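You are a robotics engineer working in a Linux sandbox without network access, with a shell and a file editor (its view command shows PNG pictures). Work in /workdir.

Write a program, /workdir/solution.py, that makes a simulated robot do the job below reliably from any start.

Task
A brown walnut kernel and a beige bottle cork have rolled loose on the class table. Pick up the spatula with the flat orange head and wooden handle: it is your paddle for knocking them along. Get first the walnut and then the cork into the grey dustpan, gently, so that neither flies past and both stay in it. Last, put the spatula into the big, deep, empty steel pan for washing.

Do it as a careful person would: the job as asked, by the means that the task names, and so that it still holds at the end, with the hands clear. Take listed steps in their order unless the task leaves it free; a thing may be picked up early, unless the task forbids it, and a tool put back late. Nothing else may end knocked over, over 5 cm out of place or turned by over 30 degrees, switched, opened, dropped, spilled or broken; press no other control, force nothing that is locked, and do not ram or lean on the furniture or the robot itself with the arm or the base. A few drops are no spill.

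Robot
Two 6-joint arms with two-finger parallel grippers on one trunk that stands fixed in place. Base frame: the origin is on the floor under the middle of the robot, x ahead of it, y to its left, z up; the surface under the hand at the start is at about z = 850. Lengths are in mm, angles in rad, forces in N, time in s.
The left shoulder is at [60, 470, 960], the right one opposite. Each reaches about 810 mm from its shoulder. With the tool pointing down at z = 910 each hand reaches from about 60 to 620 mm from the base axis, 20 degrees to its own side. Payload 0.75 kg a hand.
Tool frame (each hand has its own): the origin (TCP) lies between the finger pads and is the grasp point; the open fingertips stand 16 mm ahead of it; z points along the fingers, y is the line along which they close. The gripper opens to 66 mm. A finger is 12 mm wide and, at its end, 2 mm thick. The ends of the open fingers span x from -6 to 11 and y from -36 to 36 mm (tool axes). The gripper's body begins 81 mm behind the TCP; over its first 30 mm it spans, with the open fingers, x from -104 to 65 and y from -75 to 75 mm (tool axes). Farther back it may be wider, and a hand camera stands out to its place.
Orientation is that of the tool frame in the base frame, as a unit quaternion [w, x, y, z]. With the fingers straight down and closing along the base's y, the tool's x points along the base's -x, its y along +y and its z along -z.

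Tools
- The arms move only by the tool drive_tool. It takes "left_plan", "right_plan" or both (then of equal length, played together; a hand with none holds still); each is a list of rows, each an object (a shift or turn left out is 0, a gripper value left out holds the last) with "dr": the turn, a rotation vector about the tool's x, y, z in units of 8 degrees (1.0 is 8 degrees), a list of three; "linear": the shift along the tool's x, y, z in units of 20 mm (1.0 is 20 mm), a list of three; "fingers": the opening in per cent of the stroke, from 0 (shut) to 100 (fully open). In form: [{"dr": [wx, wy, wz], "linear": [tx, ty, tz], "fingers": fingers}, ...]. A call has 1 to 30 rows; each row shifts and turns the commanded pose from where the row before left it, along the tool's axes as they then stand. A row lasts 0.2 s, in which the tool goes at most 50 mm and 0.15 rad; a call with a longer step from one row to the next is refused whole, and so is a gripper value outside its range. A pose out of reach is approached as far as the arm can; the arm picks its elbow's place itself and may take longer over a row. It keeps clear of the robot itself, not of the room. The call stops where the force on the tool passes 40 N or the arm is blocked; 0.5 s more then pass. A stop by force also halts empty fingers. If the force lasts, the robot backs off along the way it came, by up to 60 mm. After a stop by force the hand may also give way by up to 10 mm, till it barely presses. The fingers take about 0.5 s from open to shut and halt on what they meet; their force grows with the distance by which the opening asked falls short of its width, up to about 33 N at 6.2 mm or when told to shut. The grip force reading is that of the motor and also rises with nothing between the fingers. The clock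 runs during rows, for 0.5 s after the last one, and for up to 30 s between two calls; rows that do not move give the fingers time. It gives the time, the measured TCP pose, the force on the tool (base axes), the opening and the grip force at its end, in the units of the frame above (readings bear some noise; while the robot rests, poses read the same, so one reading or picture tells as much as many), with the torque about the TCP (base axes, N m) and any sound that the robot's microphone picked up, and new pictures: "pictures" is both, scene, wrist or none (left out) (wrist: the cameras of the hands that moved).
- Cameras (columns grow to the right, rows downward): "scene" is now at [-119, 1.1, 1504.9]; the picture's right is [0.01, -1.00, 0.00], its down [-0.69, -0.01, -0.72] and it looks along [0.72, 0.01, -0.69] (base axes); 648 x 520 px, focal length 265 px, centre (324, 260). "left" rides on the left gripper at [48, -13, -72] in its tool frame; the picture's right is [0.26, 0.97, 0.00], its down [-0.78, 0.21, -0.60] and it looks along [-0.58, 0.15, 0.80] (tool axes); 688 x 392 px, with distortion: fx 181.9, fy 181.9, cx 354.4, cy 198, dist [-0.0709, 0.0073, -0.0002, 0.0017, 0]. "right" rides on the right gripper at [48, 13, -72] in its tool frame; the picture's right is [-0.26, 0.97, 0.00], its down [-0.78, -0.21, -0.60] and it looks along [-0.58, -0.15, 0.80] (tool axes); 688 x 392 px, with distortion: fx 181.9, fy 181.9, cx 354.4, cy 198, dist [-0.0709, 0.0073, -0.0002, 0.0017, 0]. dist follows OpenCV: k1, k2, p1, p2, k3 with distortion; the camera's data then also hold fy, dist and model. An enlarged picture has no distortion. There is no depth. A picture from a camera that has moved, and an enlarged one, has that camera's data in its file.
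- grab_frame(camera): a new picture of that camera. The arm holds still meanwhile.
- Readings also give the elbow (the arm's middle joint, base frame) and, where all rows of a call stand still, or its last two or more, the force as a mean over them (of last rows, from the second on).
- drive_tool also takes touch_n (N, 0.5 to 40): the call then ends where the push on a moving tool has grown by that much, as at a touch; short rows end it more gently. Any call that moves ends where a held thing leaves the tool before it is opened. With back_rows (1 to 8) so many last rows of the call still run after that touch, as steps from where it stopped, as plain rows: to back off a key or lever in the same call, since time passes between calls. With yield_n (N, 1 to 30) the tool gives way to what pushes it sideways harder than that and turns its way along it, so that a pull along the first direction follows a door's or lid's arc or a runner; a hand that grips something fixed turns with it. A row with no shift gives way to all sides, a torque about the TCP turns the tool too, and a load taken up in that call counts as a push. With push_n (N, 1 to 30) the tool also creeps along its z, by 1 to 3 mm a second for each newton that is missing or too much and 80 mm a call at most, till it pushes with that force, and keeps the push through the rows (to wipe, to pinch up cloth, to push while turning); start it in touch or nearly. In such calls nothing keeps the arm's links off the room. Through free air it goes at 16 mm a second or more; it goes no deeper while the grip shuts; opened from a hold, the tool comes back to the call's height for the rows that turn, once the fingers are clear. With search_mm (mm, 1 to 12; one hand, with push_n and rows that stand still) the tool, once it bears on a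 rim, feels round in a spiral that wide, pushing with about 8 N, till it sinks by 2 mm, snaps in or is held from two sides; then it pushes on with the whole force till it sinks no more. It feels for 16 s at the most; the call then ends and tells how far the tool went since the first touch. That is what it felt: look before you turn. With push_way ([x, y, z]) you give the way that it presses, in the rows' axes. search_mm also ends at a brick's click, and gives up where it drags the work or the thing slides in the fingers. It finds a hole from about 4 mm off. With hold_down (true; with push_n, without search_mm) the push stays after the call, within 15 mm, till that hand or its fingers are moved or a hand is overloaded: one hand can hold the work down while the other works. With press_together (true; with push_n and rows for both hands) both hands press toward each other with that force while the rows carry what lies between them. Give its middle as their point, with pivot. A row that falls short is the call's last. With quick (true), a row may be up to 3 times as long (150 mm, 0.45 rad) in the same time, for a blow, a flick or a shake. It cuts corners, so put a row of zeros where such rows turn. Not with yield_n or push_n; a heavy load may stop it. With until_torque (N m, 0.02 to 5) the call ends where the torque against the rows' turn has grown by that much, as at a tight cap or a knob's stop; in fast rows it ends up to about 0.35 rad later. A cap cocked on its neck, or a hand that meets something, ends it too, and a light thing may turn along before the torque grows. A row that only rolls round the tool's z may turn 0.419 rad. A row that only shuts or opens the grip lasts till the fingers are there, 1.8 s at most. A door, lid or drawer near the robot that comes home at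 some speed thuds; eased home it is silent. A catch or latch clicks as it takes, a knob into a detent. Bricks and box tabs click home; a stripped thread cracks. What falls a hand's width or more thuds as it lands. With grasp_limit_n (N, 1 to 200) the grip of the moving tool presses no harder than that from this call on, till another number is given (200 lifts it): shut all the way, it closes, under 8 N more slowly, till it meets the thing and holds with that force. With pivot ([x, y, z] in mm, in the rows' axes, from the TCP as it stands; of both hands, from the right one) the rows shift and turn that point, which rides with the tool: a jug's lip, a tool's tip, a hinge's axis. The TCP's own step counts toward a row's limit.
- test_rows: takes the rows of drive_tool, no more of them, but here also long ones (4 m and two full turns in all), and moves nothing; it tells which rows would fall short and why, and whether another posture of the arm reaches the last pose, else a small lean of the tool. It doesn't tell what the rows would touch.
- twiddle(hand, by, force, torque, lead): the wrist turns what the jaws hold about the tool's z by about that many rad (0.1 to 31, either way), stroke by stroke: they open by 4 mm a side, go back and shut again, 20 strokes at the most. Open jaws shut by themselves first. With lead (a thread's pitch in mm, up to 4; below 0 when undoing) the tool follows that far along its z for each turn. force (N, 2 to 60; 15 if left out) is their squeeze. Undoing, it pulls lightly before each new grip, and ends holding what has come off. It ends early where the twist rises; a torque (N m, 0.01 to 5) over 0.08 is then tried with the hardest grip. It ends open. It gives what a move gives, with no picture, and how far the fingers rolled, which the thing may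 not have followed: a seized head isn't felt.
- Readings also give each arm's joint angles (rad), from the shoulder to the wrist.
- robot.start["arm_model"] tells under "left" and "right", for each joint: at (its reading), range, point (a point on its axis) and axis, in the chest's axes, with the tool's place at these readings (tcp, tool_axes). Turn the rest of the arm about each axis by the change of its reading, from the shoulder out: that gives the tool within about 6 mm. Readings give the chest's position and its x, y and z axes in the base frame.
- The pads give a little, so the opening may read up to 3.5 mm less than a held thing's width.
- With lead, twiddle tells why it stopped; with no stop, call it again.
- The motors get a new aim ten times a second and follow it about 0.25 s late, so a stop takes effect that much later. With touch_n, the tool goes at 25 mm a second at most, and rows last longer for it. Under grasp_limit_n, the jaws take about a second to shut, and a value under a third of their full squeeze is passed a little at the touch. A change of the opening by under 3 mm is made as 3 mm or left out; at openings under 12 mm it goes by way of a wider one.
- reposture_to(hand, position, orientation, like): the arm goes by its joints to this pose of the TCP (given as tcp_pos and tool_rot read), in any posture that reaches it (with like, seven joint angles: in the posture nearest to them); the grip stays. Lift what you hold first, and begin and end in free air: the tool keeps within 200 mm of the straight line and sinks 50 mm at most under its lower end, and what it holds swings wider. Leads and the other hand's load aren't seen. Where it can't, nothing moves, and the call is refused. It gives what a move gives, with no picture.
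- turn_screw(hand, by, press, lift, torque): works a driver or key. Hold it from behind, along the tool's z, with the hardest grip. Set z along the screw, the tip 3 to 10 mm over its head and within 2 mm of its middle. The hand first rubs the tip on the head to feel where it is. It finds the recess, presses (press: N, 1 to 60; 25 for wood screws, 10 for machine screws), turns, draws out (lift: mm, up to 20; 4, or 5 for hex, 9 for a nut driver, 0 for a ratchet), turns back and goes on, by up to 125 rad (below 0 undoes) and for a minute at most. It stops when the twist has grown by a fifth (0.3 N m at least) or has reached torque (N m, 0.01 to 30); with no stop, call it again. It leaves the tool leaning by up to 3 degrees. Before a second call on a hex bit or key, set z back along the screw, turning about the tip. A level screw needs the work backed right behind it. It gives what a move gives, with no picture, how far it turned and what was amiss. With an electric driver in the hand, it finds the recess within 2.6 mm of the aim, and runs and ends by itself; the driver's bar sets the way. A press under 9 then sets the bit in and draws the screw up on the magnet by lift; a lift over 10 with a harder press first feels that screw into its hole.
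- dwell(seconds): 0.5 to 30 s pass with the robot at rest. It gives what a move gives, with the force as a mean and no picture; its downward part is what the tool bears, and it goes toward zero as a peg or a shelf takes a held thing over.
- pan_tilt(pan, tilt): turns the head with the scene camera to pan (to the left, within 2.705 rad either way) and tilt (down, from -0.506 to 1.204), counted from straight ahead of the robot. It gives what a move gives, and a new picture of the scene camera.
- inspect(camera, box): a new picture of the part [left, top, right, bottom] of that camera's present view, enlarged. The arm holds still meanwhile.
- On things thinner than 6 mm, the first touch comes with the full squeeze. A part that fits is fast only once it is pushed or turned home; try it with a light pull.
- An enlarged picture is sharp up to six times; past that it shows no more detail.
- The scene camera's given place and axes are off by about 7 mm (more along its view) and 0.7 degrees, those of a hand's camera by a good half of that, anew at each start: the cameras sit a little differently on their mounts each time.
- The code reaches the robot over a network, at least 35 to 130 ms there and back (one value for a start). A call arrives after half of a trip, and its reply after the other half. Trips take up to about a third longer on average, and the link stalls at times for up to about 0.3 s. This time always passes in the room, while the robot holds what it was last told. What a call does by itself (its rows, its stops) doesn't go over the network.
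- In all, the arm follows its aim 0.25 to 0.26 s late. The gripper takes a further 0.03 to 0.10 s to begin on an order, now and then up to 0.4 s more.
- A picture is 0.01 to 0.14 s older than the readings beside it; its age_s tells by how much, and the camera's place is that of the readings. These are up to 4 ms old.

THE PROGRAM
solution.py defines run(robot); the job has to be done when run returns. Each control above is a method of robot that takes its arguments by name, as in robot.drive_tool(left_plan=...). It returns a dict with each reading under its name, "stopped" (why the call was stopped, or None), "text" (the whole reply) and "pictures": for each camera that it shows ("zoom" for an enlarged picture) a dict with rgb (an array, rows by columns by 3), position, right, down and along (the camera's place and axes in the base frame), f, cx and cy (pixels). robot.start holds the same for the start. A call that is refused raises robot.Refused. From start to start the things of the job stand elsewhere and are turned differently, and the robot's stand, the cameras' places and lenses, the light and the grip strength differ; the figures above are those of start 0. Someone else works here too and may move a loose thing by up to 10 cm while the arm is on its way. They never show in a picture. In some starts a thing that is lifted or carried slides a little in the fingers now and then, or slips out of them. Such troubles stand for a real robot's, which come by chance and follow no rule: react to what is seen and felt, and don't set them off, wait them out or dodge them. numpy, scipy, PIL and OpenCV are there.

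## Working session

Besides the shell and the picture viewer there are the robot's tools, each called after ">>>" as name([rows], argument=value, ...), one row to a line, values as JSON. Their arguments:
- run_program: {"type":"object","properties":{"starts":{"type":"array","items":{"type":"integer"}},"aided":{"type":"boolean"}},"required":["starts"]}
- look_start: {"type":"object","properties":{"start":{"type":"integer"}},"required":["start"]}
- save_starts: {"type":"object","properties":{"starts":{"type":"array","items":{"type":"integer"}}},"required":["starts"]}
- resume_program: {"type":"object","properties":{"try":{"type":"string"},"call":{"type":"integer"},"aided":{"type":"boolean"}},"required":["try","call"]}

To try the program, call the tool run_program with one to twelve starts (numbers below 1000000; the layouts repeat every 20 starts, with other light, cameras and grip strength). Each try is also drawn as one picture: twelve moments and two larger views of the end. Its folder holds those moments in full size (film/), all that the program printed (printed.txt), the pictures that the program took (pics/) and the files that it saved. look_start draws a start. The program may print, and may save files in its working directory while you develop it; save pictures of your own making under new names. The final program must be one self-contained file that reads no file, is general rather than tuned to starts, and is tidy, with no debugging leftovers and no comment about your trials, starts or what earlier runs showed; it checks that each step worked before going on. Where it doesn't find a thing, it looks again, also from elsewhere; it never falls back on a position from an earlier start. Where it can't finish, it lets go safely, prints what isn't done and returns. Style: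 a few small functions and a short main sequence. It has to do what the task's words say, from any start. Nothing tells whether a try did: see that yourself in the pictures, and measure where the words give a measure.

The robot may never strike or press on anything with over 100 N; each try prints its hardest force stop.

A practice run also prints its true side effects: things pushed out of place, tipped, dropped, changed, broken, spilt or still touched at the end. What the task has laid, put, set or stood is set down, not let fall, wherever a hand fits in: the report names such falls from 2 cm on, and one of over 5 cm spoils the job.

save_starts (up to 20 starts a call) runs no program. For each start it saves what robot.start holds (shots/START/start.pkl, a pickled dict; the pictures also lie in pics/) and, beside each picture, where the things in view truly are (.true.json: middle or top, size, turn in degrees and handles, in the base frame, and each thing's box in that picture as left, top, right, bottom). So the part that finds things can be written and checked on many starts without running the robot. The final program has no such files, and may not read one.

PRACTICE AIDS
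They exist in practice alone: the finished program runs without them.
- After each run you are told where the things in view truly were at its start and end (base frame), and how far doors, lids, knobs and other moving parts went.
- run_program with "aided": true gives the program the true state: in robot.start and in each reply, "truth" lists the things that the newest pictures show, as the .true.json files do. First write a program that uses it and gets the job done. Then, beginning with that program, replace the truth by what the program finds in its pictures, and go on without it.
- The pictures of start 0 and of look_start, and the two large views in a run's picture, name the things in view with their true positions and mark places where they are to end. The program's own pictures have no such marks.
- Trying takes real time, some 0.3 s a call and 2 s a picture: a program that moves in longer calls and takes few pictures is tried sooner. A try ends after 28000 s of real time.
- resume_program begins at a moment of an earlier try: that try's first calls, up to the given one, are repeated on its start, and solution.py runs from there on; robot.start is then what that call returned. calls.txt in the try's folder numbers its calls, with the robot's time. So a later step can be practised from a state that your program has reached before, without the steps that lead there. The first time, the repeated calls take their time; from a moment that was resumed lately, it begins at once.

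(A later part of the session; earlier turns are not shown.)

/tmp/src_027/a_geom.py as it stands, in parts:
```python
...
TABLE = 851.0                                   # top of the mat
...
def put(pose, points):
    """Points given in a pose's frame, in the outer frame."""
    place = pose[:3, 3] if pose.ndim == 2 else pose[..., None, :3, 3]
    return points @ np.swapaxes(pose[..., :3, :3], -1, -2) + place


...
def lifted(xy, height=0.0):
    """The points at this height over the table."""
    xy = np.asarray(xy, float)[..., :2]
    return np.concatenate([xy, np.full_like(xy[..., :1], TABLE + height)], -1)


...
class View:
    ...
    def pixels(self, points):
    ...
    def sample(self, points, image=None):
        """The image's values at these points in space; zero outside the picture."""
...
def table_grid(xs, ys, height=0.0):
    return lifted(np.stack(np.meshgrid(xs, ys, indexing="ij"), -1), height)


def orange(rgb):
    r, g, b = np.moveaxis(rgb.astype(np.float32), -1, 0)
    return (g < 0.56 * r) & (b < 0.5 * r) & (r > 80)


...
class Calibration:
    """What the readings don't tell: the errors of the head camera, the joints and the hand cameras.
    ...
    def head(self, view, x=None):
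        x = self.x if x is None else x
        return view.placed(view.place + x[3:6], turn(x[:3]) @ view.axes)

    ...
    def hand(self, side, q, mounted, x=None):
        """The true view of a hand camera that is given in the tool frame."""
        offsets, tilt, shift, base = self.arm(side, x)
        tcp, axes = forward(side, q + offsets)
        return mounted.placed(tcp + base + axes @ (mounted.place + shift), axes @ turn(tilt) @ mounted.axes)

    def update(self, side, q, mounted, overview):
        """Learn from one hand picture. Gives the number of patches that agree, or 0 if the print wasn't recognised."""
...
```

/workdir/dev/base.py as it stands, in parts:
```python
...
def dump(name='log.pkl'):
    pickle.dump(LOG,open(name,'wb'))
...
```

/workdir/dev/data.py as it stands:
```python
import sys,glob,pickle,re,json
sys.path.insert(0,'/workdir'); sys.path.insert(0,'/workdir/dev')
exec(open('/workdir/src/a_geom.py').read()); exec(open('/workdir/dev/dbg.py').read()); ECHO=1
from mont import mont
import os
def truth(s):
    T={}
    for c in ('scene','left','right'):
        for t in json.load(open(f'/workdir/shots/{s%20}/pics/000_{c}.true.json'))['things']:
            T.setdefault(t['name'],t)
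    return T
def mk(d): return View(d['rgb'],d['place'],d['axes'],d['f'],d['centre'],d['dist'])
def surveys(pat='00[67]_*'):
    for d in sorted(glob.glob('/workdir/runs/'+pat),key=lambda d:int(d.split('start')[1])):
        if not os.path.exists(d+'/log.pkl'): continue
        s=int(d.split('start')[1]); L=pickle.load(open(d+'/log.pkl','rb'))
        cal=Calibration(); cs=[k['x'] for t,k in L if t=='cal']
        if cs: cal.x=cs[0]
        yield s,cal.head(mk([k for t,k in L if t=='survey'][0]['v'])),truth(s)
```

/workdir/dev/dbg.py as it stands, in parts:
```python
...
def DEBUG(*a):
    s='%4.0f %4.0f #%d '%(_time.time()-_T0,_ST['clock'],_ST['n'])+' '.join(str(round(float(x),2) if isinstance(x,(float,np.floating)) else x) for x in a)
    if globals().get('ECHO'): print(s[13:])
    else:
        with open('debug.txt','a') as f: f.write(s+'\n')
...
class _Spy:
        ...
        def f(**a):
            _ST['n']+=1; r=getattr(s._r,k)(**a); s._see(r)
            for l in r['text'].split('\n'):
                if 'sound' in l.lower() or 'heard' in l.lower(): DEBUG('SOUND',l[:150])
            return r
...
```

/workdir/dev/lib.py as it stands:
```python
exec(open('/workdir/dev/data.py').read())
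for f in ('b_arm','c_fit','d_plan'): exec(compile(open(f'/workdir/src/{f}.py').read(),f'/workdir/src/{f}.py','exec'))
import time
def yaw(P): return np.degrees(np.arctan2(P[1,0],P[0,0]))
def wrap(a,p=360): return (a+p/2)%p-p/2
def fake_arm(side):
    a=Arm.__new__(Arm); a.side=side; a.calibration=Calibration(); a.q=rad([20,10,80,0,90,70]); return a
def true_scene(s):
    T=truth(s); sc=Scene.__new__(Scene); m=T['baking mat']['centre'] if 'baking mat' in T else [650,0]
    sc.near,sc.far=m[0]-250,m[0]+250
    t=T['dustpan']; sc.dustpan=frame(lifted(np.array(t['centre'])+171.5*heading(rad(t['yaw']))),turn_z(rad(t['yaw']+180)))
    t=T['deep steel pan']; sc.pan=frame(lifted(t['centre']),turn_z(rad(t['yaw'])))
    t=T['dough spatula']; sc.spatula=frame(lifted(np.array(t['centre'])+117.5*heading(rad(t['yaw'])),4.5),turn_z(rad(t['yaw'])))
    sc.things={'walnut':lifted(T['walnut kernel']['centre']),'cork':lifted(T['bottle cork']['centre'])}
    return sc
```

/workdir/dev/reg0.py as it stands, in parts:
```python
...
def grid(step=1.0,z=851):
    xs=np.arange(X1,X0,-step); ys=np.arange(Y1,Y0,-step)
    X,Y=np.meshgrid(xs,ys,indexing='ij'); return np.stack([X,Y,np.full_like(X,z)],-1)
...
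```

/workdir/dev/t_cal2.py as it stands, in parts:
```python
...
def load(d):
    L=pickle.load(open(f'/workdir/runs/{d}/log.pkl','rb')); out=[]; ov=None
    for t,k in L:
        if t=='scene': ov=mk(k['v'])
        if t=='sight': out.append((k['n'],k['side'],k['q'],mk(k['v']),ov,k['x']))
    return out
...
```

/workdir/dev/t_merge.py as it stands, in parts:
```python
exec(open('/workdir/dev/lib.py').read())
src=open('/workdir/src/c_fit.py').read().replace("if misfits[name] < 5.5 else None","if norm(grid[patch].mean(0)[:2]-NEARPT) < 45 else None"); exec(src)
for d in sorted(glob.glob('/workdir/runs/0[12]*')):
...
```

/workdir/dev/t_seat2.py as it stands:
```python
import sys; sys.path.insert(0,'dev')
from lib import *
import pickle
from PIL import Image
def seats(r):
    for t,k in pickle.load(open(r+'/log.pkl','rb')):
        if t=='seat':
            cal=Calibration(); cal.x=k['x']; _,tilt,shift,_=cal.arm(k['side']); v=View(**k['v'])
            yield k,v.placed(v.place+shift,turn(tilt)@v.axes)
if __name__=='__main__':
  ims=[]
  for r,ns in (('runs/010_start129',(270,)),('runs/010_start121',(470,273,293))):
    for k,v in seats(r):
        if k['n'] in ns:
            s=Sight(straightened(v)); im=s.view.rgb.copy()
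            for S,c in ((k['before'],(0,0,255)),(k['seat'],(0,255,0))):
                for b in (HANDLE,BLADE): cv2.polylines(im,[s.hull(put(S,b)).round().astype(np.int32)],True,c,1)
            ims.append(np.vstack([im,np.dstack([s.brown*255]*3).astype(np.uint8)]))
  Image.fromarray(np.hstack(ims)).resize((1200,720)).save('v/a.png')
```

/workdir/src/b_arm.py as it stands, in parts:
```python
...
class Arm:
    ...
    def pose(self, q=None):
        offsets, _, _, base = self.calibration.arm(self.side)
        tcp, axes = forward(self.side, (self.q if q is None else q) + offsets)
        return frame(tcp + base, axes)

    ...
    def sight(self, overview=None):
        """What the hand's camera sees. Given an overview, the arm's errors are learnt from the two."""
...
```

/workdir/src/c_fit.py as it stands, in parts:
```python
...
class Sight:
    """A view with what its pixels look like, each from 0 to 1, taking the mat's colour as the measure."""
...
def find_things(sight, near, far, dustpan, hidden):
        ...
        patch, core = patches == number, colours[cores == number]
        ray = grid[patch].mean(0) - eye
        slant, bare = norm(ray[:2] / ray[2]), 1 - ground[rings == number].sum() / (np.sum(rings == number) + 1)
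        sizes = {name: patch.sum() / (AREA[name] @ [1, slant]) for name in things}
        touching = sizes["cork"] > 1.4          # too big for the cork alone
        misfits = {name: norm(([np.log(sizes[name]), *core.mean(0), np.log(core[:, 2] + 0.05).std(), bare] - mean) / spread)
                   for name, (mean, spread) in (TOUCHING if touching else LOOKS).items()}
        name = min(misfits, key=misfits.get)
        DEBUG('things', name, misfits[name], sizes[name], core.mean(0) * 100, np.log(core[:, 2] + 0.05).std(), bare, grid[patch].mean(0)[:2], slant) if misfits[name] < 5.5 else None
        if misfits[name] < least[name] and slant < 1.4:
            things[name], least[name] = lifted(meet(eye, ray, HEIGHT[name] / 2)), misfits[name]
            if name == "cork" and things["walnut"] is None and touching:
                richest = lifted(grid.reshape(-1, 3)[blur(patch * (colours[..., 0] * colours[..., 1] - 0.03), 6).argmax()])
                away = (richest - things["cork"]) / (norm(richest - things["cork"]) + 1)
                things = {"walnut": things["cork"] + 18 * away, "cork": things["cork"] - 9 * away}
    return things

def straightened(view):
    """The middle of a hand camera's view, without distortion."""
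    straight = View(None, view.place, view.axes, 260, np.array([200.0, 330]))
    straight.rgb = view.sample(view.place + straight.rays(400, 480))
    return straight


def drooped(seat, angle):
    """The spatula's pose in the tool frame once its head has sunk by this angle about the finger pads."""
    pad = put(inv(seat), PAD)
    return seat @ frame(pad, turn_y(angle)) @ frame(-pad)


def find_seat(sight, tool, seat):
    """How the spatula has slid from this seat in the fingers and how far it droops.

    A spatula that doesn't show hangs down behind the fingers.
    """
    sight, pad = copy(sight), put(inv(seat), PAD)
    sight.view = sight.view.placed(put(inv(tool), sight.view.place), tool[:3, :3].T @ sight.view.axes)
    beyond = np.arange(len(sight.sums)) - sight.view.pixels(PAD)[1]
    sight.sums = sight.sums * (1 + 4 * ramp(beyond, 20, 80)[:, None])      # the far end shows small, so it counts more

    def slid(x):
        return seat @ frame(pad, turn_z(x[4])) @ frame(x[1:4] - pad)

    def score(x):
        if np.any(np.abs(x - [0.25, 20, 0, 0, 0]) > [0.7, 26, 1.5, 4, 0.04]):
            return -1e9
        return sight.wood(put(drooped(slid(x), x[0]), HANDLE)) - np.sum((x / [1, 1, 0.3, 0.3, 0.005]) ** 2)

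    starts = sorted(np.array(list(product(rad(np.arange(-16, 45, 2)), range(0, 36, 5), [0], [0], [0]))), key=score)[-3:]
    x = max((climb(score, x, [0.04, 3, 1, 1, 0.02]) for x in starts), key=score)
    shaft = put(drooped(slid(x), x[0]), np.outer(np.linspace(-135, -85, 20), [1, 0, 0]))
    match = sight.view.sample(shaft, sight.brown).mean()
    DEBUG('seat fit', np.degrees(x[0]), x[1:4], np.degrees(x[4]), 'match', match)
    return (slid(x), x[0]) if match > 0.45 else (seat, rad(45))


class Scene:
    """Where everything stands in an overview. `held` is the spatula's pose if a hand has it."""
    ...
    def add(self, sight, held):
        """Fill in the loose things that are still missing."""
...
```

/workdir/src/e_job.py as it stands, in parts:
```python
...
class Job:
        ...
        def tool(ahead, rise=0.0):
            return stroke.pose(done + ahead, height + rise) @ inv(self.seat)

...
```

View /tmp/v.png

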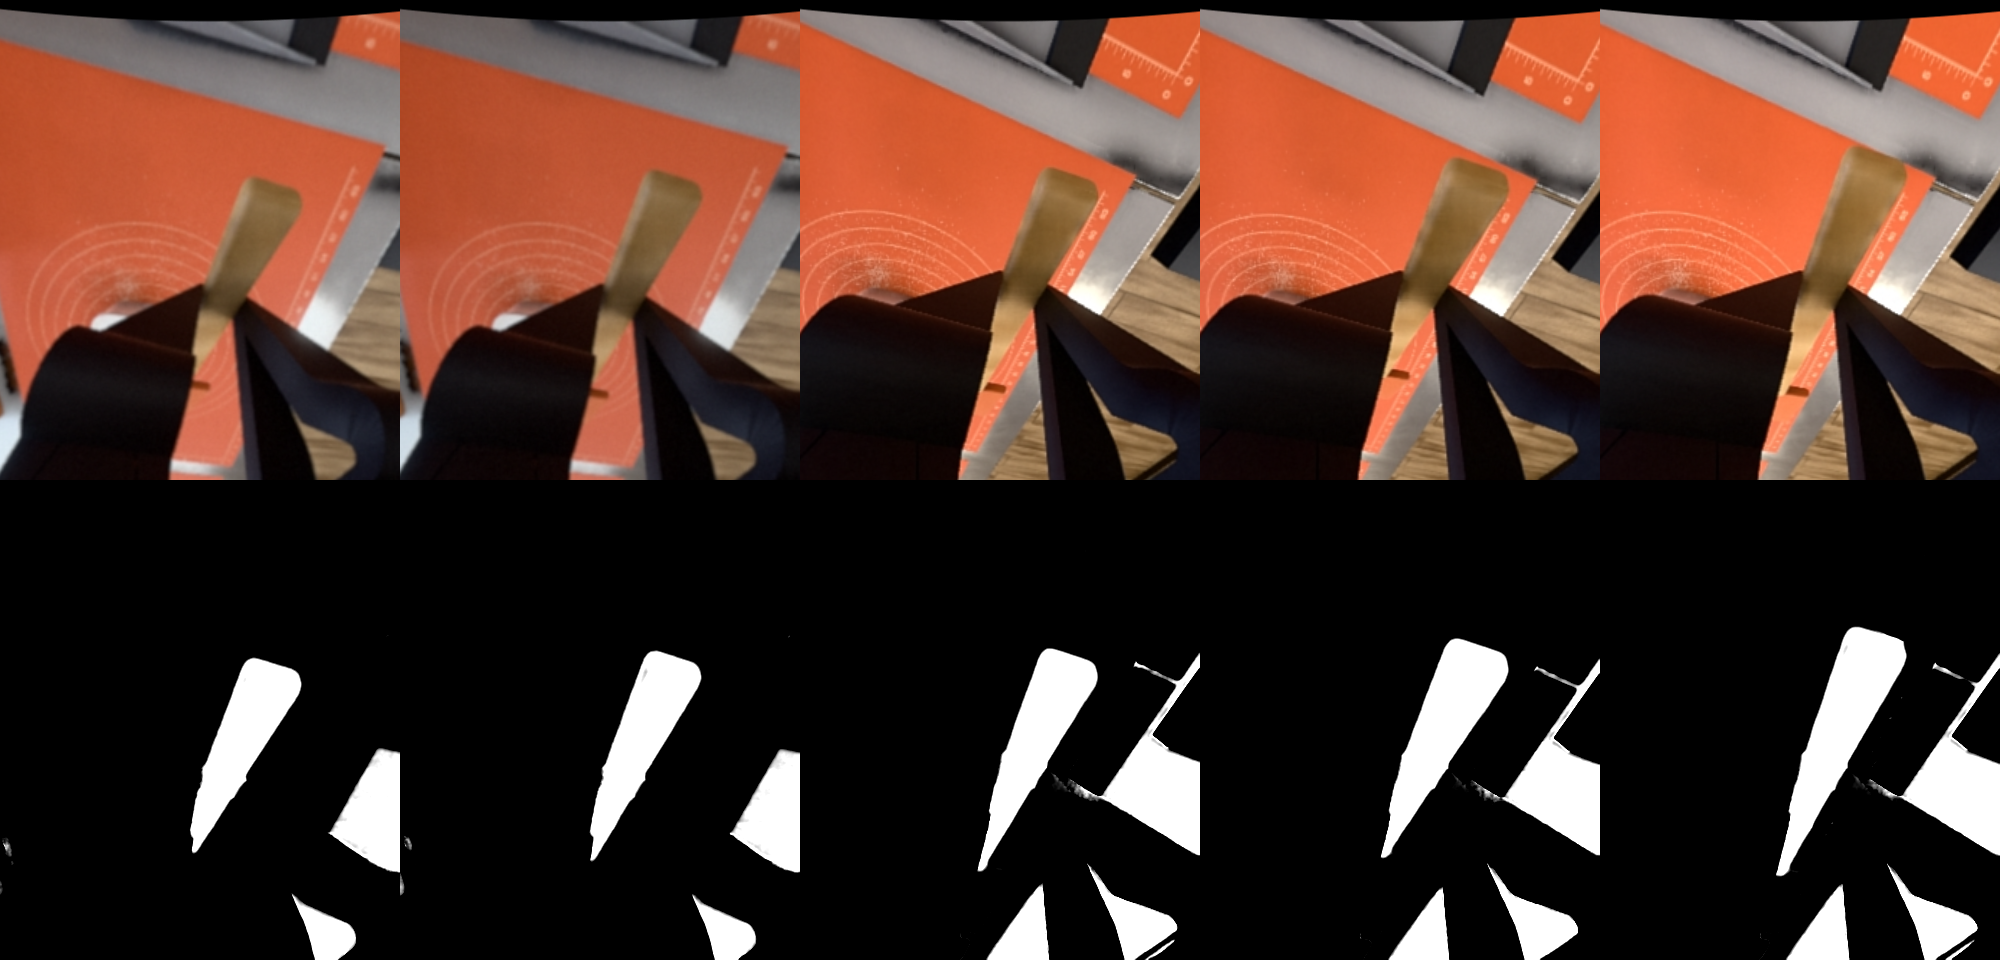

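```bash
cd /workdir && ls dev; grep -l find_seat dev/*.py
```

```text
base.py
brief.sh
cache.py
data.py
dbg.py
dbgv.sh
ds.py
e1.py
e10.py
e11.py
e12.py
e2.py
e3.py
e4.py
e5.py
e6.py
e7.py
e8.py
e9.py
f.sh
fit1.py
hoverv.py
hv.py
lib.py
mk.sh
mont.py
reg0.py
reg1.py
seatv.py
sheet.py
strokes.sh
surv.pkl
sv.py
t_all.py
t_alpha.py
t_cal.py
t_cal2.py
t_fail.py
t_feat.py
t_grasp.py
t_hand.py
t_hover.py
t_mat.py
t_merge.py
t_pan.py
t_ph.py
t_prop.py
t_push.py
t_rel.py
t_s1.py
t_scene.py
t_seat.py
t_seat2.py
t_seat3.py
t_shift.py
t_slides.py
t_things.py
t_tilt.py
t_travel.py
t_wall.py
t_wb.py
t_y.py
t_y2.py
t_y3.py
t_y4.py
tail.py
dev/hoverv.py
dev/seatv.py
dev/t_all.py
dev/t_hover.py
dev/t_seat.py
dev/t_seat3.py
```

```bash
cd /workdir && cat dev/t_seat3.py; cat > dev/t_s2.py <<'E'
exec(open('/workdir/dev/lib.py').read())
# collect seat pictures at rest with truth
D=[]
for d in sorted(glob.glob('/workdir/runs/02[3489]_*')):
    L=pickle.load(open(d+'/log.pkl','rb')); rest=None; per=0
    for i,(t,k) in enumerate(L):
        if t=='rest': rest=k
        if t=='seat' and rest is not None and rest['n']==k['n'] and 'dough spatula' in k['T']:
            c=Calibration(); c.x=rest['x']; a=fake_arm(k['side']); a.calibration=c; tool=a.pose(k['q'])
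            T=k['T']['dough spatula']; v=straightened(c.hand(k['side'],k['q'],mk(rest['v'])))
            W=tool@k['before']; t0=np.degrees(np.arcsin(-W[2,0]))
            D.append(dict(run=d[14:],n=k['n'],v=vars(v),tool=tool,before=k['before'],T=T,t0=t0,side=k['side']))
pickle.dump(D,open('/tmp/seats.pkl','wb')); print(len(D))
E
python3 dev/t_s2.py
```

```text
import sys; sys.path.insert(0,'dev')
from t_seat2 import *
import lib
last=[]; lib.DEBUG=lambda *a:last.append(a)
for r in sys.argv[1:]:
    out=[]
    for k,v in seats(r):
        level,droop=find_seat(v,k['before']); seat=drooped(level,droop)
        cal=Calibration(); cal.x=k['x']; a=fake_arm(k['side']); a.calibration=cal; W=a.pose(k['q'])@seat
        t=k['T']['dough spatula']; tilt=np.degrees(np.arcsin(-W[2,0]))
        out.append('%d:%.0f/%.0f/%.0f(%+.0f)'%(k['n'],np.degrees(droop),-put(inv(seat),PAD)[0]+put(inv(k['before']),PAD)[0],np.degrees(np.arccos(seat[:3,0]@k['seat'][:3,0]-1e-9)),tilt-t['tilt']))
    print(r,*out)
450
```

```bash
cd /workdir && cat > dev/t_s3.py <<'E'
exec(open('/workdir/dev/lib.py').read())
from multiprocessing import Pool
D=pickle.load(open('/tmp/seats.pkl','rb'))
if len(sys.argv)>1: exec(open(sys.argv[1]).read())
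def one(k):
    global DEBUG
    last=[]; DEBUG=lambda *a:last.append(a)
    level,droop=find_seat(Sight(mk(k['v'])),k['tool'],k['before'])
    a=last[-1]; fit=a[1]; true=k['T']['tilt']-k['t0']
    W=k['tool']@drooped(level,droop)
    return fit,true,a[-1],np.degrees(droop),*a[2],norm(put(W,np.array([-117.5,0,0]))-k['T']['centre'])
cv2.setNumThreads(1)
R=np.array(Pool(2).map(one,D)); np.save('/tmp/seatR.npy',R)
runs=sorted({k['run'] for k in D})
for r in runs:
    m=np.array([k['run']==r for k in D]); x=R[m]; e=x[:,0]-x[:,1]; ok=x[:,1]<40
    print(r,m.sum(),'err med %.1f spread %.1f %.1f'%(np.median(e[ok]),e[ok].min(),e[ok].max()),'match min %.2f'%x[ok,2].min(),'fallbacks',(x[:,3]==45).sum(),'big:',*['%.0f/%.0f/%.2f'%tuple(y[:3]) for y in x if y[1]>28])
E
time python3 dev/t_s3.py
```

```text
023_start302 15 err med -0.1 spread -0.8 0.7 match min 1.00 fallbacks 0 big: 30/30/1.00 34/34/1.00 29/29/1.00 36/36/1.00 36/35/1.00
023_start304 12 err med 0.0 spread -1.1 1.0 match min 1.00 fallbacks 0 big: 29/29/1.00 33/32/1.00
023_start306 10 err med -0.6 spread -6.7 0.6 match min 1.00 fallbacks 0 big:
023_start310 8 err med 0.0 spread -4.4 1.6 match min 1.00 fallbacks 0 big:
023_start312 9 err med -0.7 spread -5.5 -0.2 match min 1.00 fallbacks 0 big:
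023_start316 11 err med -1.1 spread -2.6 -0.0 match min 1.00 fallbacks 0 big:
023_start317 13 err med -0.4 spread -2.1 0.6 match min 1.00 fallbacks 0 big: 37/36/1.00
023_start319 12 err med -0.2 spread -1.0 1.5 match min 1.00 fallbacks 0 big: 41/39/1.00 34/33/1.00
024_start302 11 err med 0.2 spread -1.0 0.7 match min 1.00 fallbacks 0 big: 35/35/1.00
024_start321 11 err med 0.2 spread -4.3 1.4 match min 1.00 fallbacks 0 big: 37/36/1.00
024_start323 12 err med 0.2 spread -1.4 1.7 match min 1.00 fallbacks 0 big: 30/28/1.00
024_start325 12 err med 0.1 spread -0.4 1.2 match min 1.00 fallbacks 0 big: 32/32/1.00
024_start327 12 err med 0.4 spread -0.1 1.1 match min 1.00 fallbacks 0 big:
024_start328 14 err med -0.1 spread -1.3 0.5 match min 1.00 fallbacks 0 big:
024_start333 13 err med 0.2 spread -0.7 0.8 match min 1.00 fallbacks 0 big: 35/34/1.00
028_start325 14 err med -0.1 spread -0.8 1.3 match min 1.00 fallbacks 0 big: 32/31/1.00 33/32/1.00 30/31/1.00 40/40/1.00
028_start327 14 err med 0.1 spread -0.9 2.1 match min 1.00 fallbacks 0 big:
028_start328 15 err med -0.3 spread -1.1 0.4 match min 1.00 fallbacks 0 big:
028_start329 10 err med -0.0 spread -1.0 1.3 match min 1.00 fallbacks 0 big: 30/30/1.00 35/34/1.00
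028_start331 8 err med -0.7 spread -1.9 0.0 match min 0.99 fallbacks 0 big: 28/28/1.00 36/36/1.00
028_start334 10 err med -0.3 spread -2.0 0.7 match min 0.65 fallbacks 0 big:
028_start335 10 err med -1.1 spread -1.5 -0.3 match min 1.00 fallbacks 0 big:
028_start338 11 err med -0.2 spread -1.3 3.1 match min 0.35 fallbacks 1 big: 33/30/0.35
029_start340 17 err med -0.1 spread -1.0 1.0 match min 1.00 fallbacks 0 big: 32/31/1.00 32/31/1.00
029_start341 27 err med 1.0 spread -0.6 2.8 match min 0.00 fallbacks 20 big:
029_start342 10 err med -0.0 spread -2.5 0.6 match min 1.00 fallbacks 0 big: 36/36/1.00
029_start343 13 err med -0.4 spread -4.5 1.2 match min 1.00 fallbacks 0 big: 30/30/1.00 44/42/1.00
029_start344 32 err med -0.1 spread -2.0 1.7 match min 0.15 fallbacks 24 big:
029_start346 12 err med -0.3 spread -1.2 1.8 match min 1.00 fallbacks 0 big: 31/29/1.00
029_start348 14 err med -0.7 spread -1.2 -0.3 match min 1.00 fallbacks 0 big:
029_start350 10 err med 0.1 spread -0.4 2.1 match min 1.00 fallbacks 0 big: 31/30/1.00 38/36/1.00
029_start352 10 err med -0.4 spread -3.0 0.1 match min 1.00 fallbacks 0 big:
029_start353 13 err med -0.6 spread -3.9 0.3 match min 1.00 fallbacks 0 big:
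029_start356 14 err med 0.4 spread -0.8 1.3 match min 1.00 fallbacks 0 big: 31/30/1.00 35/33/1.00
029_start359 11 err med 0.2 spread -1.5 1.6 match min 0.97 fallbacks 0 big: 31/29/1.00 33/32/0.97
real	0m45.792s
user	1m27.619s
sys	0m0.536s
```

```bash
cd /workdir && python3 - <<'E'
def sub(f,a,b):
    s=open(f).read(); assert s.count(a)==1,(f,a); open(f,'w').write(s.replace(a,b))
c='src/c_fit.py'
sub(c,'''    shaft = put(drooped(slid(x), x[0]), np.outer(np.linspace(-135, -85, 20), [1, 0, 0]))
    match = sight.view.sample(shaft, sight.brown).mean()
''','''    shaft = put(drooped(slid(x), x[0]), table_grid(np.arange(-145.0, -95, 3), [-6, 0, 6], -TABLE))
    match = sight.view.sample(shaft, sight.brown).max(1).mean()         # a finger may hide one side of it
''')
E
python3 dev/t_s3.py | awk '{print $1,$11,$13}' | sort -k2 -n | head -6
cat > dev/t_c1.py <<'E'
exec(open('/workdir/dev/lib.py').read())
L=pickle.load(open('runs/029_start348/log.pkl','rb'))
k=[k for t,k in L if t=='scene' and k['n']==294][0]; c=Calibration(); c.x=k['x']; v=c.head(mk(k['v']))
s=open('src/c_fit.py').read().replace('if misfits[name] < 5.5 else None','if misfits[name] < 15 else None'); exec(s)
sc=Scene(v,k['held']); ims=[]
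P=lifted([651,279],14)
def crop(v,S,r):
    u=v.pixels(P).round().astype(int); f=lambda a:cv2.resize(cv2.getRectSubPix(a,(2*r,2*r),(float(u[0]),float(u[1]))),(400,400),interpolation=cv2.INTER_CUBIC)
    return np.vstack([f(v.rgb[...,::-1].copy()),f(np.dstack([S.beige*255]*3).astype(np.uint8))])
ims.append(crop(v,Sight(v),45))
for t,j in L:
    if t=='sight' and j['n'] in(296,298):
        c.x=j['x']; h=straightened(c.hand(j['side'],j['q'],mk(j['v']))); S=Sight(h); print('hand',j['n'],h.place,h.pixels(P)); sc.things['cork']=None; sc.add(S,k['held']); ims.append(crop(h,S,45)); ims.append(np.pad(h.rgb[...,::-1],((0,320),(0,0),(0,0))))
cv2.imwrite('/tmp/v.png',np.hstack(ims))
E
python3 dev/t_c1.py
```

```text
029_start341 0.76 0
028_start334 0.94 0
023_start302 1.00 0
023_start304 1.00 0
023_start306 1.00 0
023_start310 1.00 0
dustpan 0.66
pan 0.62
things cork 8.22 1.21 [ 6.9 12.3 37.9] 0.09 0.71 [ 458.  -246.8] 0.98
things walnut 2.34 1.35 [20.9 68.7 63.3] 0.12 0.0 [517.5 268. ] 1.08
things cork 4.45 1.12 [14.5 55.3 61.7] 0.21 0.33 [654.  281.4] 1.28
things walnut 6.53 2.24 [11.  65.  42.2] 0.11 0.86 [862.1 479.1] 1.71
things cork 10.43 3.27 [19.6 88.3 34.5] 0.25 0.99 [893.1  95.2] 1.59
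things cork 7.91 1.76 [ 4.1 16.9 52.3] 0.15 1.0 [902.3 -45.4] 1.6
things cork 7.04 2.41 [10.7 43.7 41.1] 0.21 1.0 [904.3 246.2] 1.64
things cork 8.08 0.87 [ 8.7 56.5 29.8] 0.22 1.0 [ 907.9 -203. ] 1.63
things walnut 7.51 1.02 [14.3 86.1 33. ] 0.18 1.0 [901.2 575.4] 1.83
hand 296 [ 420.   307.1 1156. ] [123.7 320.7]
things cork 8.04 0.38 [ 4.6 26.5 23.5] 0.23 0.35 [366.9 338.4] 0.21
things cork 10.29 5.89 [  3.7   7.2 104.1] 0.21 0.24 [384.5 454.8] 0.52
things cork 8.61 2.45 [  4.6   5.8 114. ] 0.06 0.0 [512.2 494.2] 0.71
things walnut 1.9 1.6 [15.4 60.4 63.3] 0.11 0.0 [517.  267.6] 0.36
things cork 9.38 4.88 [ 7.  51.1 18.7] 0.05 0.36 [599.9 522.2] 0.95
things walnut 10.04 0.33 [ 5.2 36.7 19.4] 0.04 1.0 [649.6 248.8] 0.8
things walnut 9.43 0.49 [ 5.6 37.4 18.2] 0.06 1.0 [656.1 317.6] 0.8
things walnut 7.02 0.48 [ 9.1 67.7 38.1] 0.05 0.89 [868.9 486. ] 1.64
hand 298 [ 321.   147.2 1157.6] [216.1 375.9]
things cork 7.57 2.4 [ 5.1  0.4 97.6] 0.31 0.17 [376.9 344.6] 0.69
things cork 6.44 1.62 [10.3 49.4 16.9] 0.06 0.0 [490.9 307.7] 0.79
things walnut 9.58 0.38 [ 5.4 43.2 18.7] 0.04 1.0 [567.4  51.4] 0.89
things walnut 8.05 1.0 [ 6.9 44.2 19.7] 0.11 0.9 [570.  575.2] 1.67
things cork 4.52 0.84 [11.1 50.6 61. ] 0.18 0.65 [654.6 281.7] 1.21
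things cork 11.03 3.7 [ 6.  16.1 15.6] 0.03 1.0 [706.8 122.1] 1.3
things walnut 11.16 0.33 [ 6.5 19.3 15. ] 0.02 1.0 [753.9 146.4] 1.46
things cork 11.26 1.31 [ 4.7  8.1 16. ] 0.03 0.96 [864.9 574. ] 2.33
things walnut 8.35 3.48 [11.5 70.  35.1] 0.14 0.99 [903.1 228.9] 1.98
```

View /tmp/v.png

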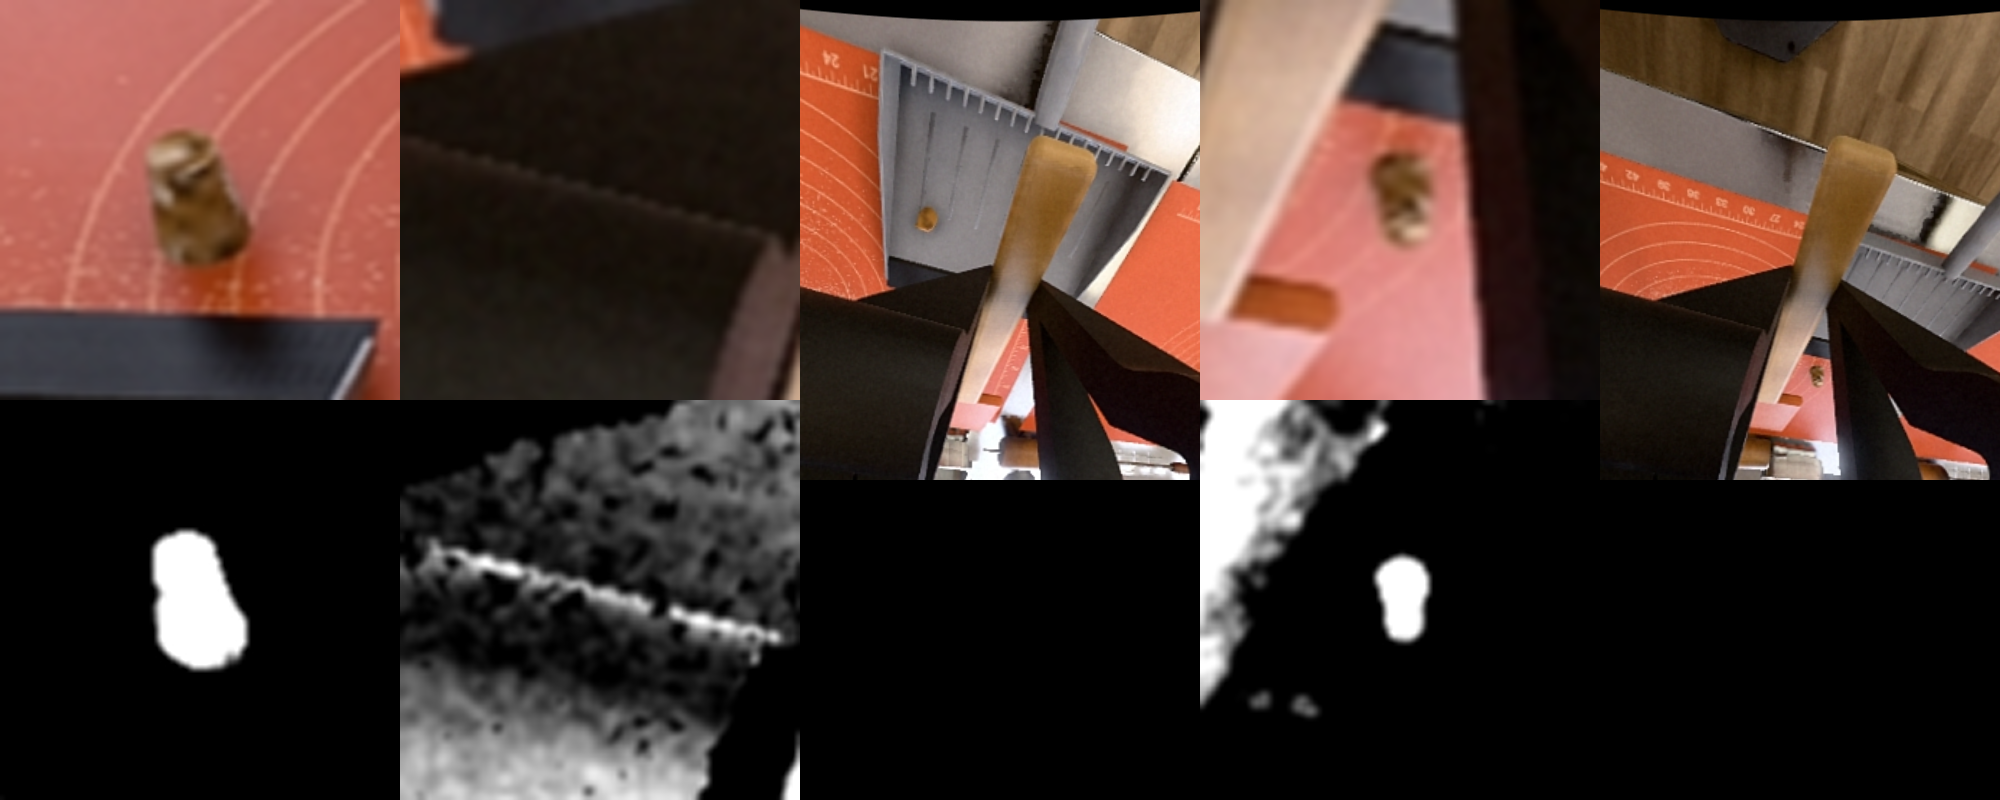

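```bash
cd /workdir && cat dev/t_things.py | head -40; cat > dev/t_c2.py <<'E'
exec(open('/workdir/dev/lib.py').read())
from multiprocessing import Pool
src=open('/workdir/src/c_fit.py').read()
src=re.sub(r"        DEBUG\('things'.*","        OUT.append((name,misfits['walnut'],misfits['cork'],sizes['walnut'],sizes['cork'],*core.mean(0),np.log(core[:, 2] + 0.05).std(),bare,*grid[patch].mean(0)[:2],slant))",src)
exec(src); DEBUG=lambda *a:None; cv2.setNumThreads(1)
def one(d):
    global OUT
    try: L=pickle.load(open(d+'/log.pkl','rb'))
    except Exception: return []
    R=[]; last=None
    for t,k in L:
        if t!='scene' or 'walnut kernel' not in k['T'] or 'bottle cork' not in k['T']: continue
        key=tuple(np.round(np.r_[k['T']['walnut kernel']['centre'][:2],k['T']['bottle cork']['centre'][:2]]/4))
        if key==last: continue
        last=key
        c=Calibration(); c.x=k['x']; S=Sight(c.head(mk(k['v']))); sc=Scene.__new__(Scene); sc.__dict__.update(k['s'])
        sc.things={'walnut':None,'cork':None}; OUT=[]; sc.add(S,k.get('held')) if (k.get('held') is not None or sc.spatula is not None) else None
        if not OUT: continue
        T={n:np.array(k['T'][m]['centre']) for n,m in (('walnut','walnut kernel'),('cork','bottle cork'))}
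        R.append(dict(run=d[14:],n=k['n'],T=T,out=OUT,things=sc.things,dp=sc.dustpan))
    return R
R=sum(Pool(2).map(one,sorted(glob.glob('/workdir/runs/01[3-9]_*')+glob.glob('/workdir/runs/02[0134789]_*'))),[])
pickle.dump(R,open('/tmp/patches.pkl','wb')); print(len(R))
E
cat > dev/t_c3.py <<'E'
import pickle,numpy as np
from numpy.linalg import norm,inv
np.set_printoptions(precision=2,suppress=True,linewidth=170)
R=pickle.load(open('/tmp/patches.pkl','rb')); true=[];false=[]; miss=[]
for r in R:
    for o in r['out']:
        d={n:norm(np.array(o[10:12])-p[:2]) for n,p in r['T'].items()}; n=min(d,key=d.get)
        if d[n]<24: true.append((o[1] if n=='walnut' else o[2],o[2] if n=='walnut' else o[1],r['run'],r['n'],n,round(norm(r['T']['walnut']-r['T']['cork'])),np.array(o[3:])))
        elif o[12]<1.4: false.append((min(o[1:3]),r['run'],r['n'],o[0],np.array(o[3:])))
    for n,p in r['T'].items():
        f=r['things'][n]
        if f is None or norm(f[:2]-p[:2])>22: miss.append((r['run'],r['n'],n,None if f is None else round(norm(f[:2]-p[:2])),(inv(r['dp'])@np.r_[p,1])[:2].round().tolist()))
print(len(true),len(false))
for t in sorted(true,key=lambda t:-t[0])[:16]: print('%.1f %.1f'%t[:2],*t[2:])
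print('false')
for t in sorted(false,key=lambda t:t[0])[:12]: print('%.1f'%t[0],*t[1:])
print('margin'); 
for t in sorted(true,key=lambda t:t[1]-t[0])[:6]: print('%.1f %.1f'%t[:2],*t[2:])
print(len(miss),miss[:30])
E
time python3 dev/t_c2.py; python3 dev/t_c3.py
```

```text
import sys; sys.path.insert(0,'dev')
import lib
from lib import *
import pickle
last=[]; lib.DEBUG=lambda *a:last.append(a); n={False:[0,0],True:[0,0]}; M={False:[],True:[]}
for name,hands,v,tr,sc,held in pickle.load(open('/tmp/ds.pkl','rb')):
    if len(sys.argv)>1 and not any(name.startswith(a) for a in sys.argv[1:]): continue
    s=Sight(View(**v)); last.clear()
    hidden=[put(sc['pan'],PAN)]+[put(p,b) for p in (sc['spatula'],held) if p is not None for b in (HANDLE,BLADE)]
    f=find_things(s,sc['near'],sc['far'],sc['dustpan'],hidden); bad=[]
    for k in f:
        t=tr[k[0]]; lim=40 if '#' not in name or int(name.split('#')[1].rstrip('h'))<24 else 18
        if f[k] is None:
            if not hands: bad.append(k+' none')
        elif norm(f[k][:2]-t)>lim: bad.append('%s WRONG %s true %s'%(k,f[k][:2],t))
        n[hands][f[k] is None]+=1
    junk=[a for a in last if min(norm(a[-2]-t) for t in tr.values())>45 and a[2]<4.8 and a[-1]<1.4]
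    M[hands]+=[a[2] for a in last if min(norm(a[-2]-t) for t in tr.values())<30]
    if bad or junk: print(name,bad,*[' '.join(str(np.round(x,2) if not isinstance(x,str) else x) for x in a[1:]) for a in (last if bad else junk)],sep=' | ')
    elif norm(tr['w']-tr['c'])<30 and f['walnut'] is not None: print(name,'touch',f['walnut'][:2]-tr['w'],f['cork'][:2]-tr['c'])
print(n,[np.percentile(M[h],[50,90,99,100]) for h in M if M[h]])
608
1192 1724
6.7 4.9 013_start168 748 cork 136 [  0.38   0.19   0.12   0.41   0.76   0.15   0.   296.97 394.99   0.9 ]
6.6 1.1 029_start353 432 walnut 29 [  3.89   1.79   0.11   0.45   0.63   0.28   0.   572.29 167.33   1.12]
4.4 4.6 029_start348 294 cork 132 [  2.54   1.12   0.15   0.55   0.62   0.21   0.33 654.04 281.41   1.28]
3.9 4.0 029_start348 274 cork 161 [  2.56   1.12   0.14   0.56   0.64   0.19   0.1  678.87 226.8    1.29]
3.8 4.0 029_start348 253 cork 183 [  2.59   1.13   0.14   0.56   0.65   0.19   0.06 697.46 208.56   1.31]
3.7 3.8 029_start348 227 cork 126 [  2.36   1.1    0.14   0.55   0.68   0.2    0.04 555.53 145.13   1.07]
3.5 7.1 014_start167 406 cork 57 [  3.08   1.34   0.1    0.38   0.61   0.34   0.   665.37 324.67   1.33]
3.5 4.1 029_start348 113 cork 104 [  2.47   1.16   0.14   0.54   0.71   0.21   0.05 559.73  80.92   1.06]
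3.3 4.1 029_start348 206 cork 189 [  2.42   1.13   0.14   0.54   0.71   0.2    0.05 559.94  81.31   1.06]
3.3 4.1 029_start348 157 cork 211 [  2.43   1.14   0.14   0.54   0.71   0.2    0.04 559.93  81.21   1.06]
3.3 5.5 014_start167 352 cork 138 [  2.45   1.09   0.11   0.48   0.65   0.24   0.46 592.01 382.81   1.26]
3.3 4.0 029_start348 137 cork 181 [  2.41   1.13   0.14   0.54   0.71   0.2    0.05 559.92  81.07   1.06]
3.2 7.4 014_start168 396 cork 30 [  2.85   1.27   0.08   0.3    0.79   0.31   0.   607.12 296.33   1.23]
3.2 7.3 014_start168 408 cork 30 [  2.82   1.26   0.08   0.3    0.78   0.31   0.   607.29 296.19   1.23]
3.2 4.1 029_start348 48 cork 97 [  2.41   1.13   0.14   0.53   0.72   0.2    0.05 558.65  80.07   1.06]
3.2 7.0 013_start168 494 cork 139 [  2.6    1.18   0.09   0.35   0.7    0.34   0.   509.94 414.87   1.18]
false
1.7 029_start340 5 walnut [  0.67   0.33   0.14   0.66   0.62   0.1    0.05 468.92 128.29   0.95]
3.2 029_start348 5 walnut [  1.24   0.58   0.23   0.78   0.63   0.12   0.02 542.9  172.29   1.08]
3.9 013_start168 443 walnut [  1.56   0.77   0.17   0.52   0.42   0.03   0.03 306.24 368.92   0.89]
4.2 013_start168 411 cork [  4.58   2.27   0.16   0.49   0.46   0.15   0.07 315.47 364.     0.89]
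5.3 013_start161 150 cork [  3.53   1.8    0.05   0.24   0.37   0.23   0.28 221.33 375.72   0.81]
5.4 013_start161 292 cork [  3.31   1.69   0.05   0.24   0.36   0.21   0.28 221.71 377.38   0.81]
5.4 013_start161 125 cork [  3.47   1.77   0.05   0.24   0.37   0.22   0.28 221.48 375.51   0.81]
5.4 013_start161 231 cork [  3.29   1.68   0.05   0.24   0.36   0.2    0.28 221.53 374.     0.81]
5.4 013_start161 190 cork [  3.58   1.83   0.05   0.23   0.38   0.22   0.28 221.43 375.91   0.81]
5.4 013_start168 516 cork [  7.61   3.52   0.15   0.45   0.5    0.17   0.15 310.1  556.83   1.1 ]
5.4 013_start161 211 cork [  3.4    1.73   0.05   0.22   0.38   0.22   0.28 221.15 374.45   0.81]
5.4 013_start161 97 cork [  3.52   1.79   0.05   0.23   0.38   0.23   0.31 219.65 376.     0.81]
margin
6.6 1.1 029_start353 432 walnut 29 [  3.89   1.79   0.11   0.45   0.63   0.28   0.   572.29 167.33   1.12]
6.7 4.9 013_start168 748 cork 136 [  0.38   0.19   0.12   0.41   0.76   0.15   0.   296.97 394.99   0.9 ]
3.7 3.8 029_start348 227 cork 126 [  2.36   1.1    0.14   0.55   0.68   0.2    0.04 555.53 145.13   1.07]
3.9 4.0 029_start348 274 cork 161 [  2.56   1.12   0.14   0.56   0.64   0.19   0.1  678.87 226.8    1.29]
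4.4 4.6 029_start348 294 cork 132 [  2.54   1.12   0.15   0.55   0.62   0.21   0.33 654.04 281.41   1.28]
3.8 4.0 029_start348 253 cork 183 [  2.59   1.13   0.14   0.56   0.65   0.19   0.06 697.46 208.56   1.31]
9 [('013_start161', 231, 'cork', None, [-30.0, -20.0]), ('013_start168', 566, 'cork', None, [195.0, -29.0]), ('013_start168', 620, 'cork', None, [195.0, -30.0]), ('013_start168', 693, 'cork', None, [195.0, -29.0]), ('013_start168', 748, 'cork', None, [193.0, -27.0]), ('029_start340', 5, 'walnut', 23, [99.0, -158.0]), ('029_start348', 5, 'walnut', 22, [112.0, 176.0]), ('029_start348', 5, 'cork', 22, [118.0, 270.0]), ('029_start348', 294, 'cork', None, [-34.0, 62.0])]
real	1m59.936s
user	3m45.789s
sys	0m3.103s
```

```bash
cd /workdir && cat > dev/t_c4.py <<'E'
import pickle,numpy as np
from numpy.linalg import norm
np.set_printoptions(precision=3,suppress=True,linewidth=170)
R=pickle.load(open('/tmp/patches.pkl','rb')); F={'walnut':{},'cork':{}}
for r in R:
    if norm(r['T']['walnut']-r['T']['cork'])<40: continue
    for o in r['out']:
        for n,p in r['T'].items():
            if norm(np.array(o[10:12])-p[:2])<20: F[n].setdefault(r['run'].split('start')[1],[]).append([np.log(o[3 if n=='walnut' else 4]),*o[5:10]])
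for n in F:
    w=np.concatenate([np.full(len(v),1/len(v)) for v in F[n].values()]); a=np.concatenate(list(F[n].values())); m=np.average(a,0,w)
    print(n,len(F[n]),m,np.sqrt(np.average((a-m)**2,0,w)),'\n',a.min(0),a.max(0))
ks=[k for k in F['cork'] if k in F['walnut']]
print(*['%s:%.2f/%.2f'%(k,np.median(F['walnut'][k],0)[1],np.median(F['cork'][k],0)[1]) for k in ks])
E
python3 dev/t_c4.py; cat >> dev/t_c1.py <<'E'
c.x=k['x']; v=c.head(mk(k['v'])); S=Sight(v); g=table_grid(np.arange(450.,900,50),np.arange(-100.,400,80))
print((v.sample(g,S.colours)[...,1]*100).round()); print(v.sample(g,S.mat).round(1)); print(np.median(v.rgb[orange(v.rgb)],0))
E
python3 dev/t_c1.py | tail -19
```

```text
walnut 39 [0.048 0.16  0.64  0.647 0.129 0.005] [0.244 0.02  0.05  0.062 0.033 0.019] 
 [-0.652  0.102  0.5    0.442  0.062  0.001] [0.544 0.228 0.786 0.796 0.234 0.21 ]
cork 39 [0.082 0.092 0.424 0.75  0.205 0.015] [0.106 0.013 0.049 0.047 0.032 0.033] 
 [-1.666  0.065  0.289  0.594  0.127  0.001] [0.349 0.145 0.565 0.943 0.339 0.462]
161:0.14/0.10 163:0.14/0.09 167:0.17/0.10 168:0.17/0.10 171:0.17/0.09 174:0.16/0.07 175:0.15/0.08 178:0.14/0.08 302:0.16/0.08 304:0.15/0.10 306:0.17/0.09 310:0.16/0.09 312:0.17/0.08 316:0.16/0.09 317:0.14/0.09 319:0.17/0.11 321:0.16/0.09 323:0.16/0.09 325:0.17/0.09 327:0.17/0.08 328:0.18/0.11 329:0.14/0.08 333:0.13/0.09 331:0.17/0.07 334:0.15/0.08 335:0.15/0.08 338:0.15/0.09 340:0.17/0.09 341:0.14/0.09 342:0.18/0.09 343:0.13/0.09 344:0.17/0.10 346:0.13/0.10 348:0.21/0.14 350:0.17/0.09 352:0.19/0.09 353:0.17/0.10 356:0.19/0.10 359:0.17/0.09
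[[ 72.  70.  52.  62.  90. -16. -18.]
 [ 71.  70.  68.  57.  90. -17. -14.]
 [ 69.  68.  51.  60.  88. -17. -16.]
 [ 59.  68.  66.  57.  54. -35. -34.]
 [ 66.  69.  64.  30.  50.  40.  44.]
 [ 57.  67.  66.  57.  49.  38.  39.]
 [ 66.  70.  69.  60.  47.  36.  34.]
 [ 66.  75.  76.  69.  49.  38.  30.]
 [ 61.  77.  79.  82.  79.  52.  25.]]
[[1.  1.  1.  1.  0.  0.  0. ]
 [1.  1.  1.  1.  0.  0.  0. ]
 [1.  1.  1.  1.  0.  0.  0. ]
 [1.  1.  1.  1.  1.  0.  0. ]
 [1.  1.  1.  0.  1.  0.6 0.9]
 [1.  1.  1.  1.  1.  0.4 0.5]
 [1.  1.  1.  1.  1.  0.3 0.2]
 [1.  1.  1.  1.  1.  0.5 0. ]
 [1.  1.  0.3 0.4 0.9 1.  0. ]]
[177.  75.  48.]
```

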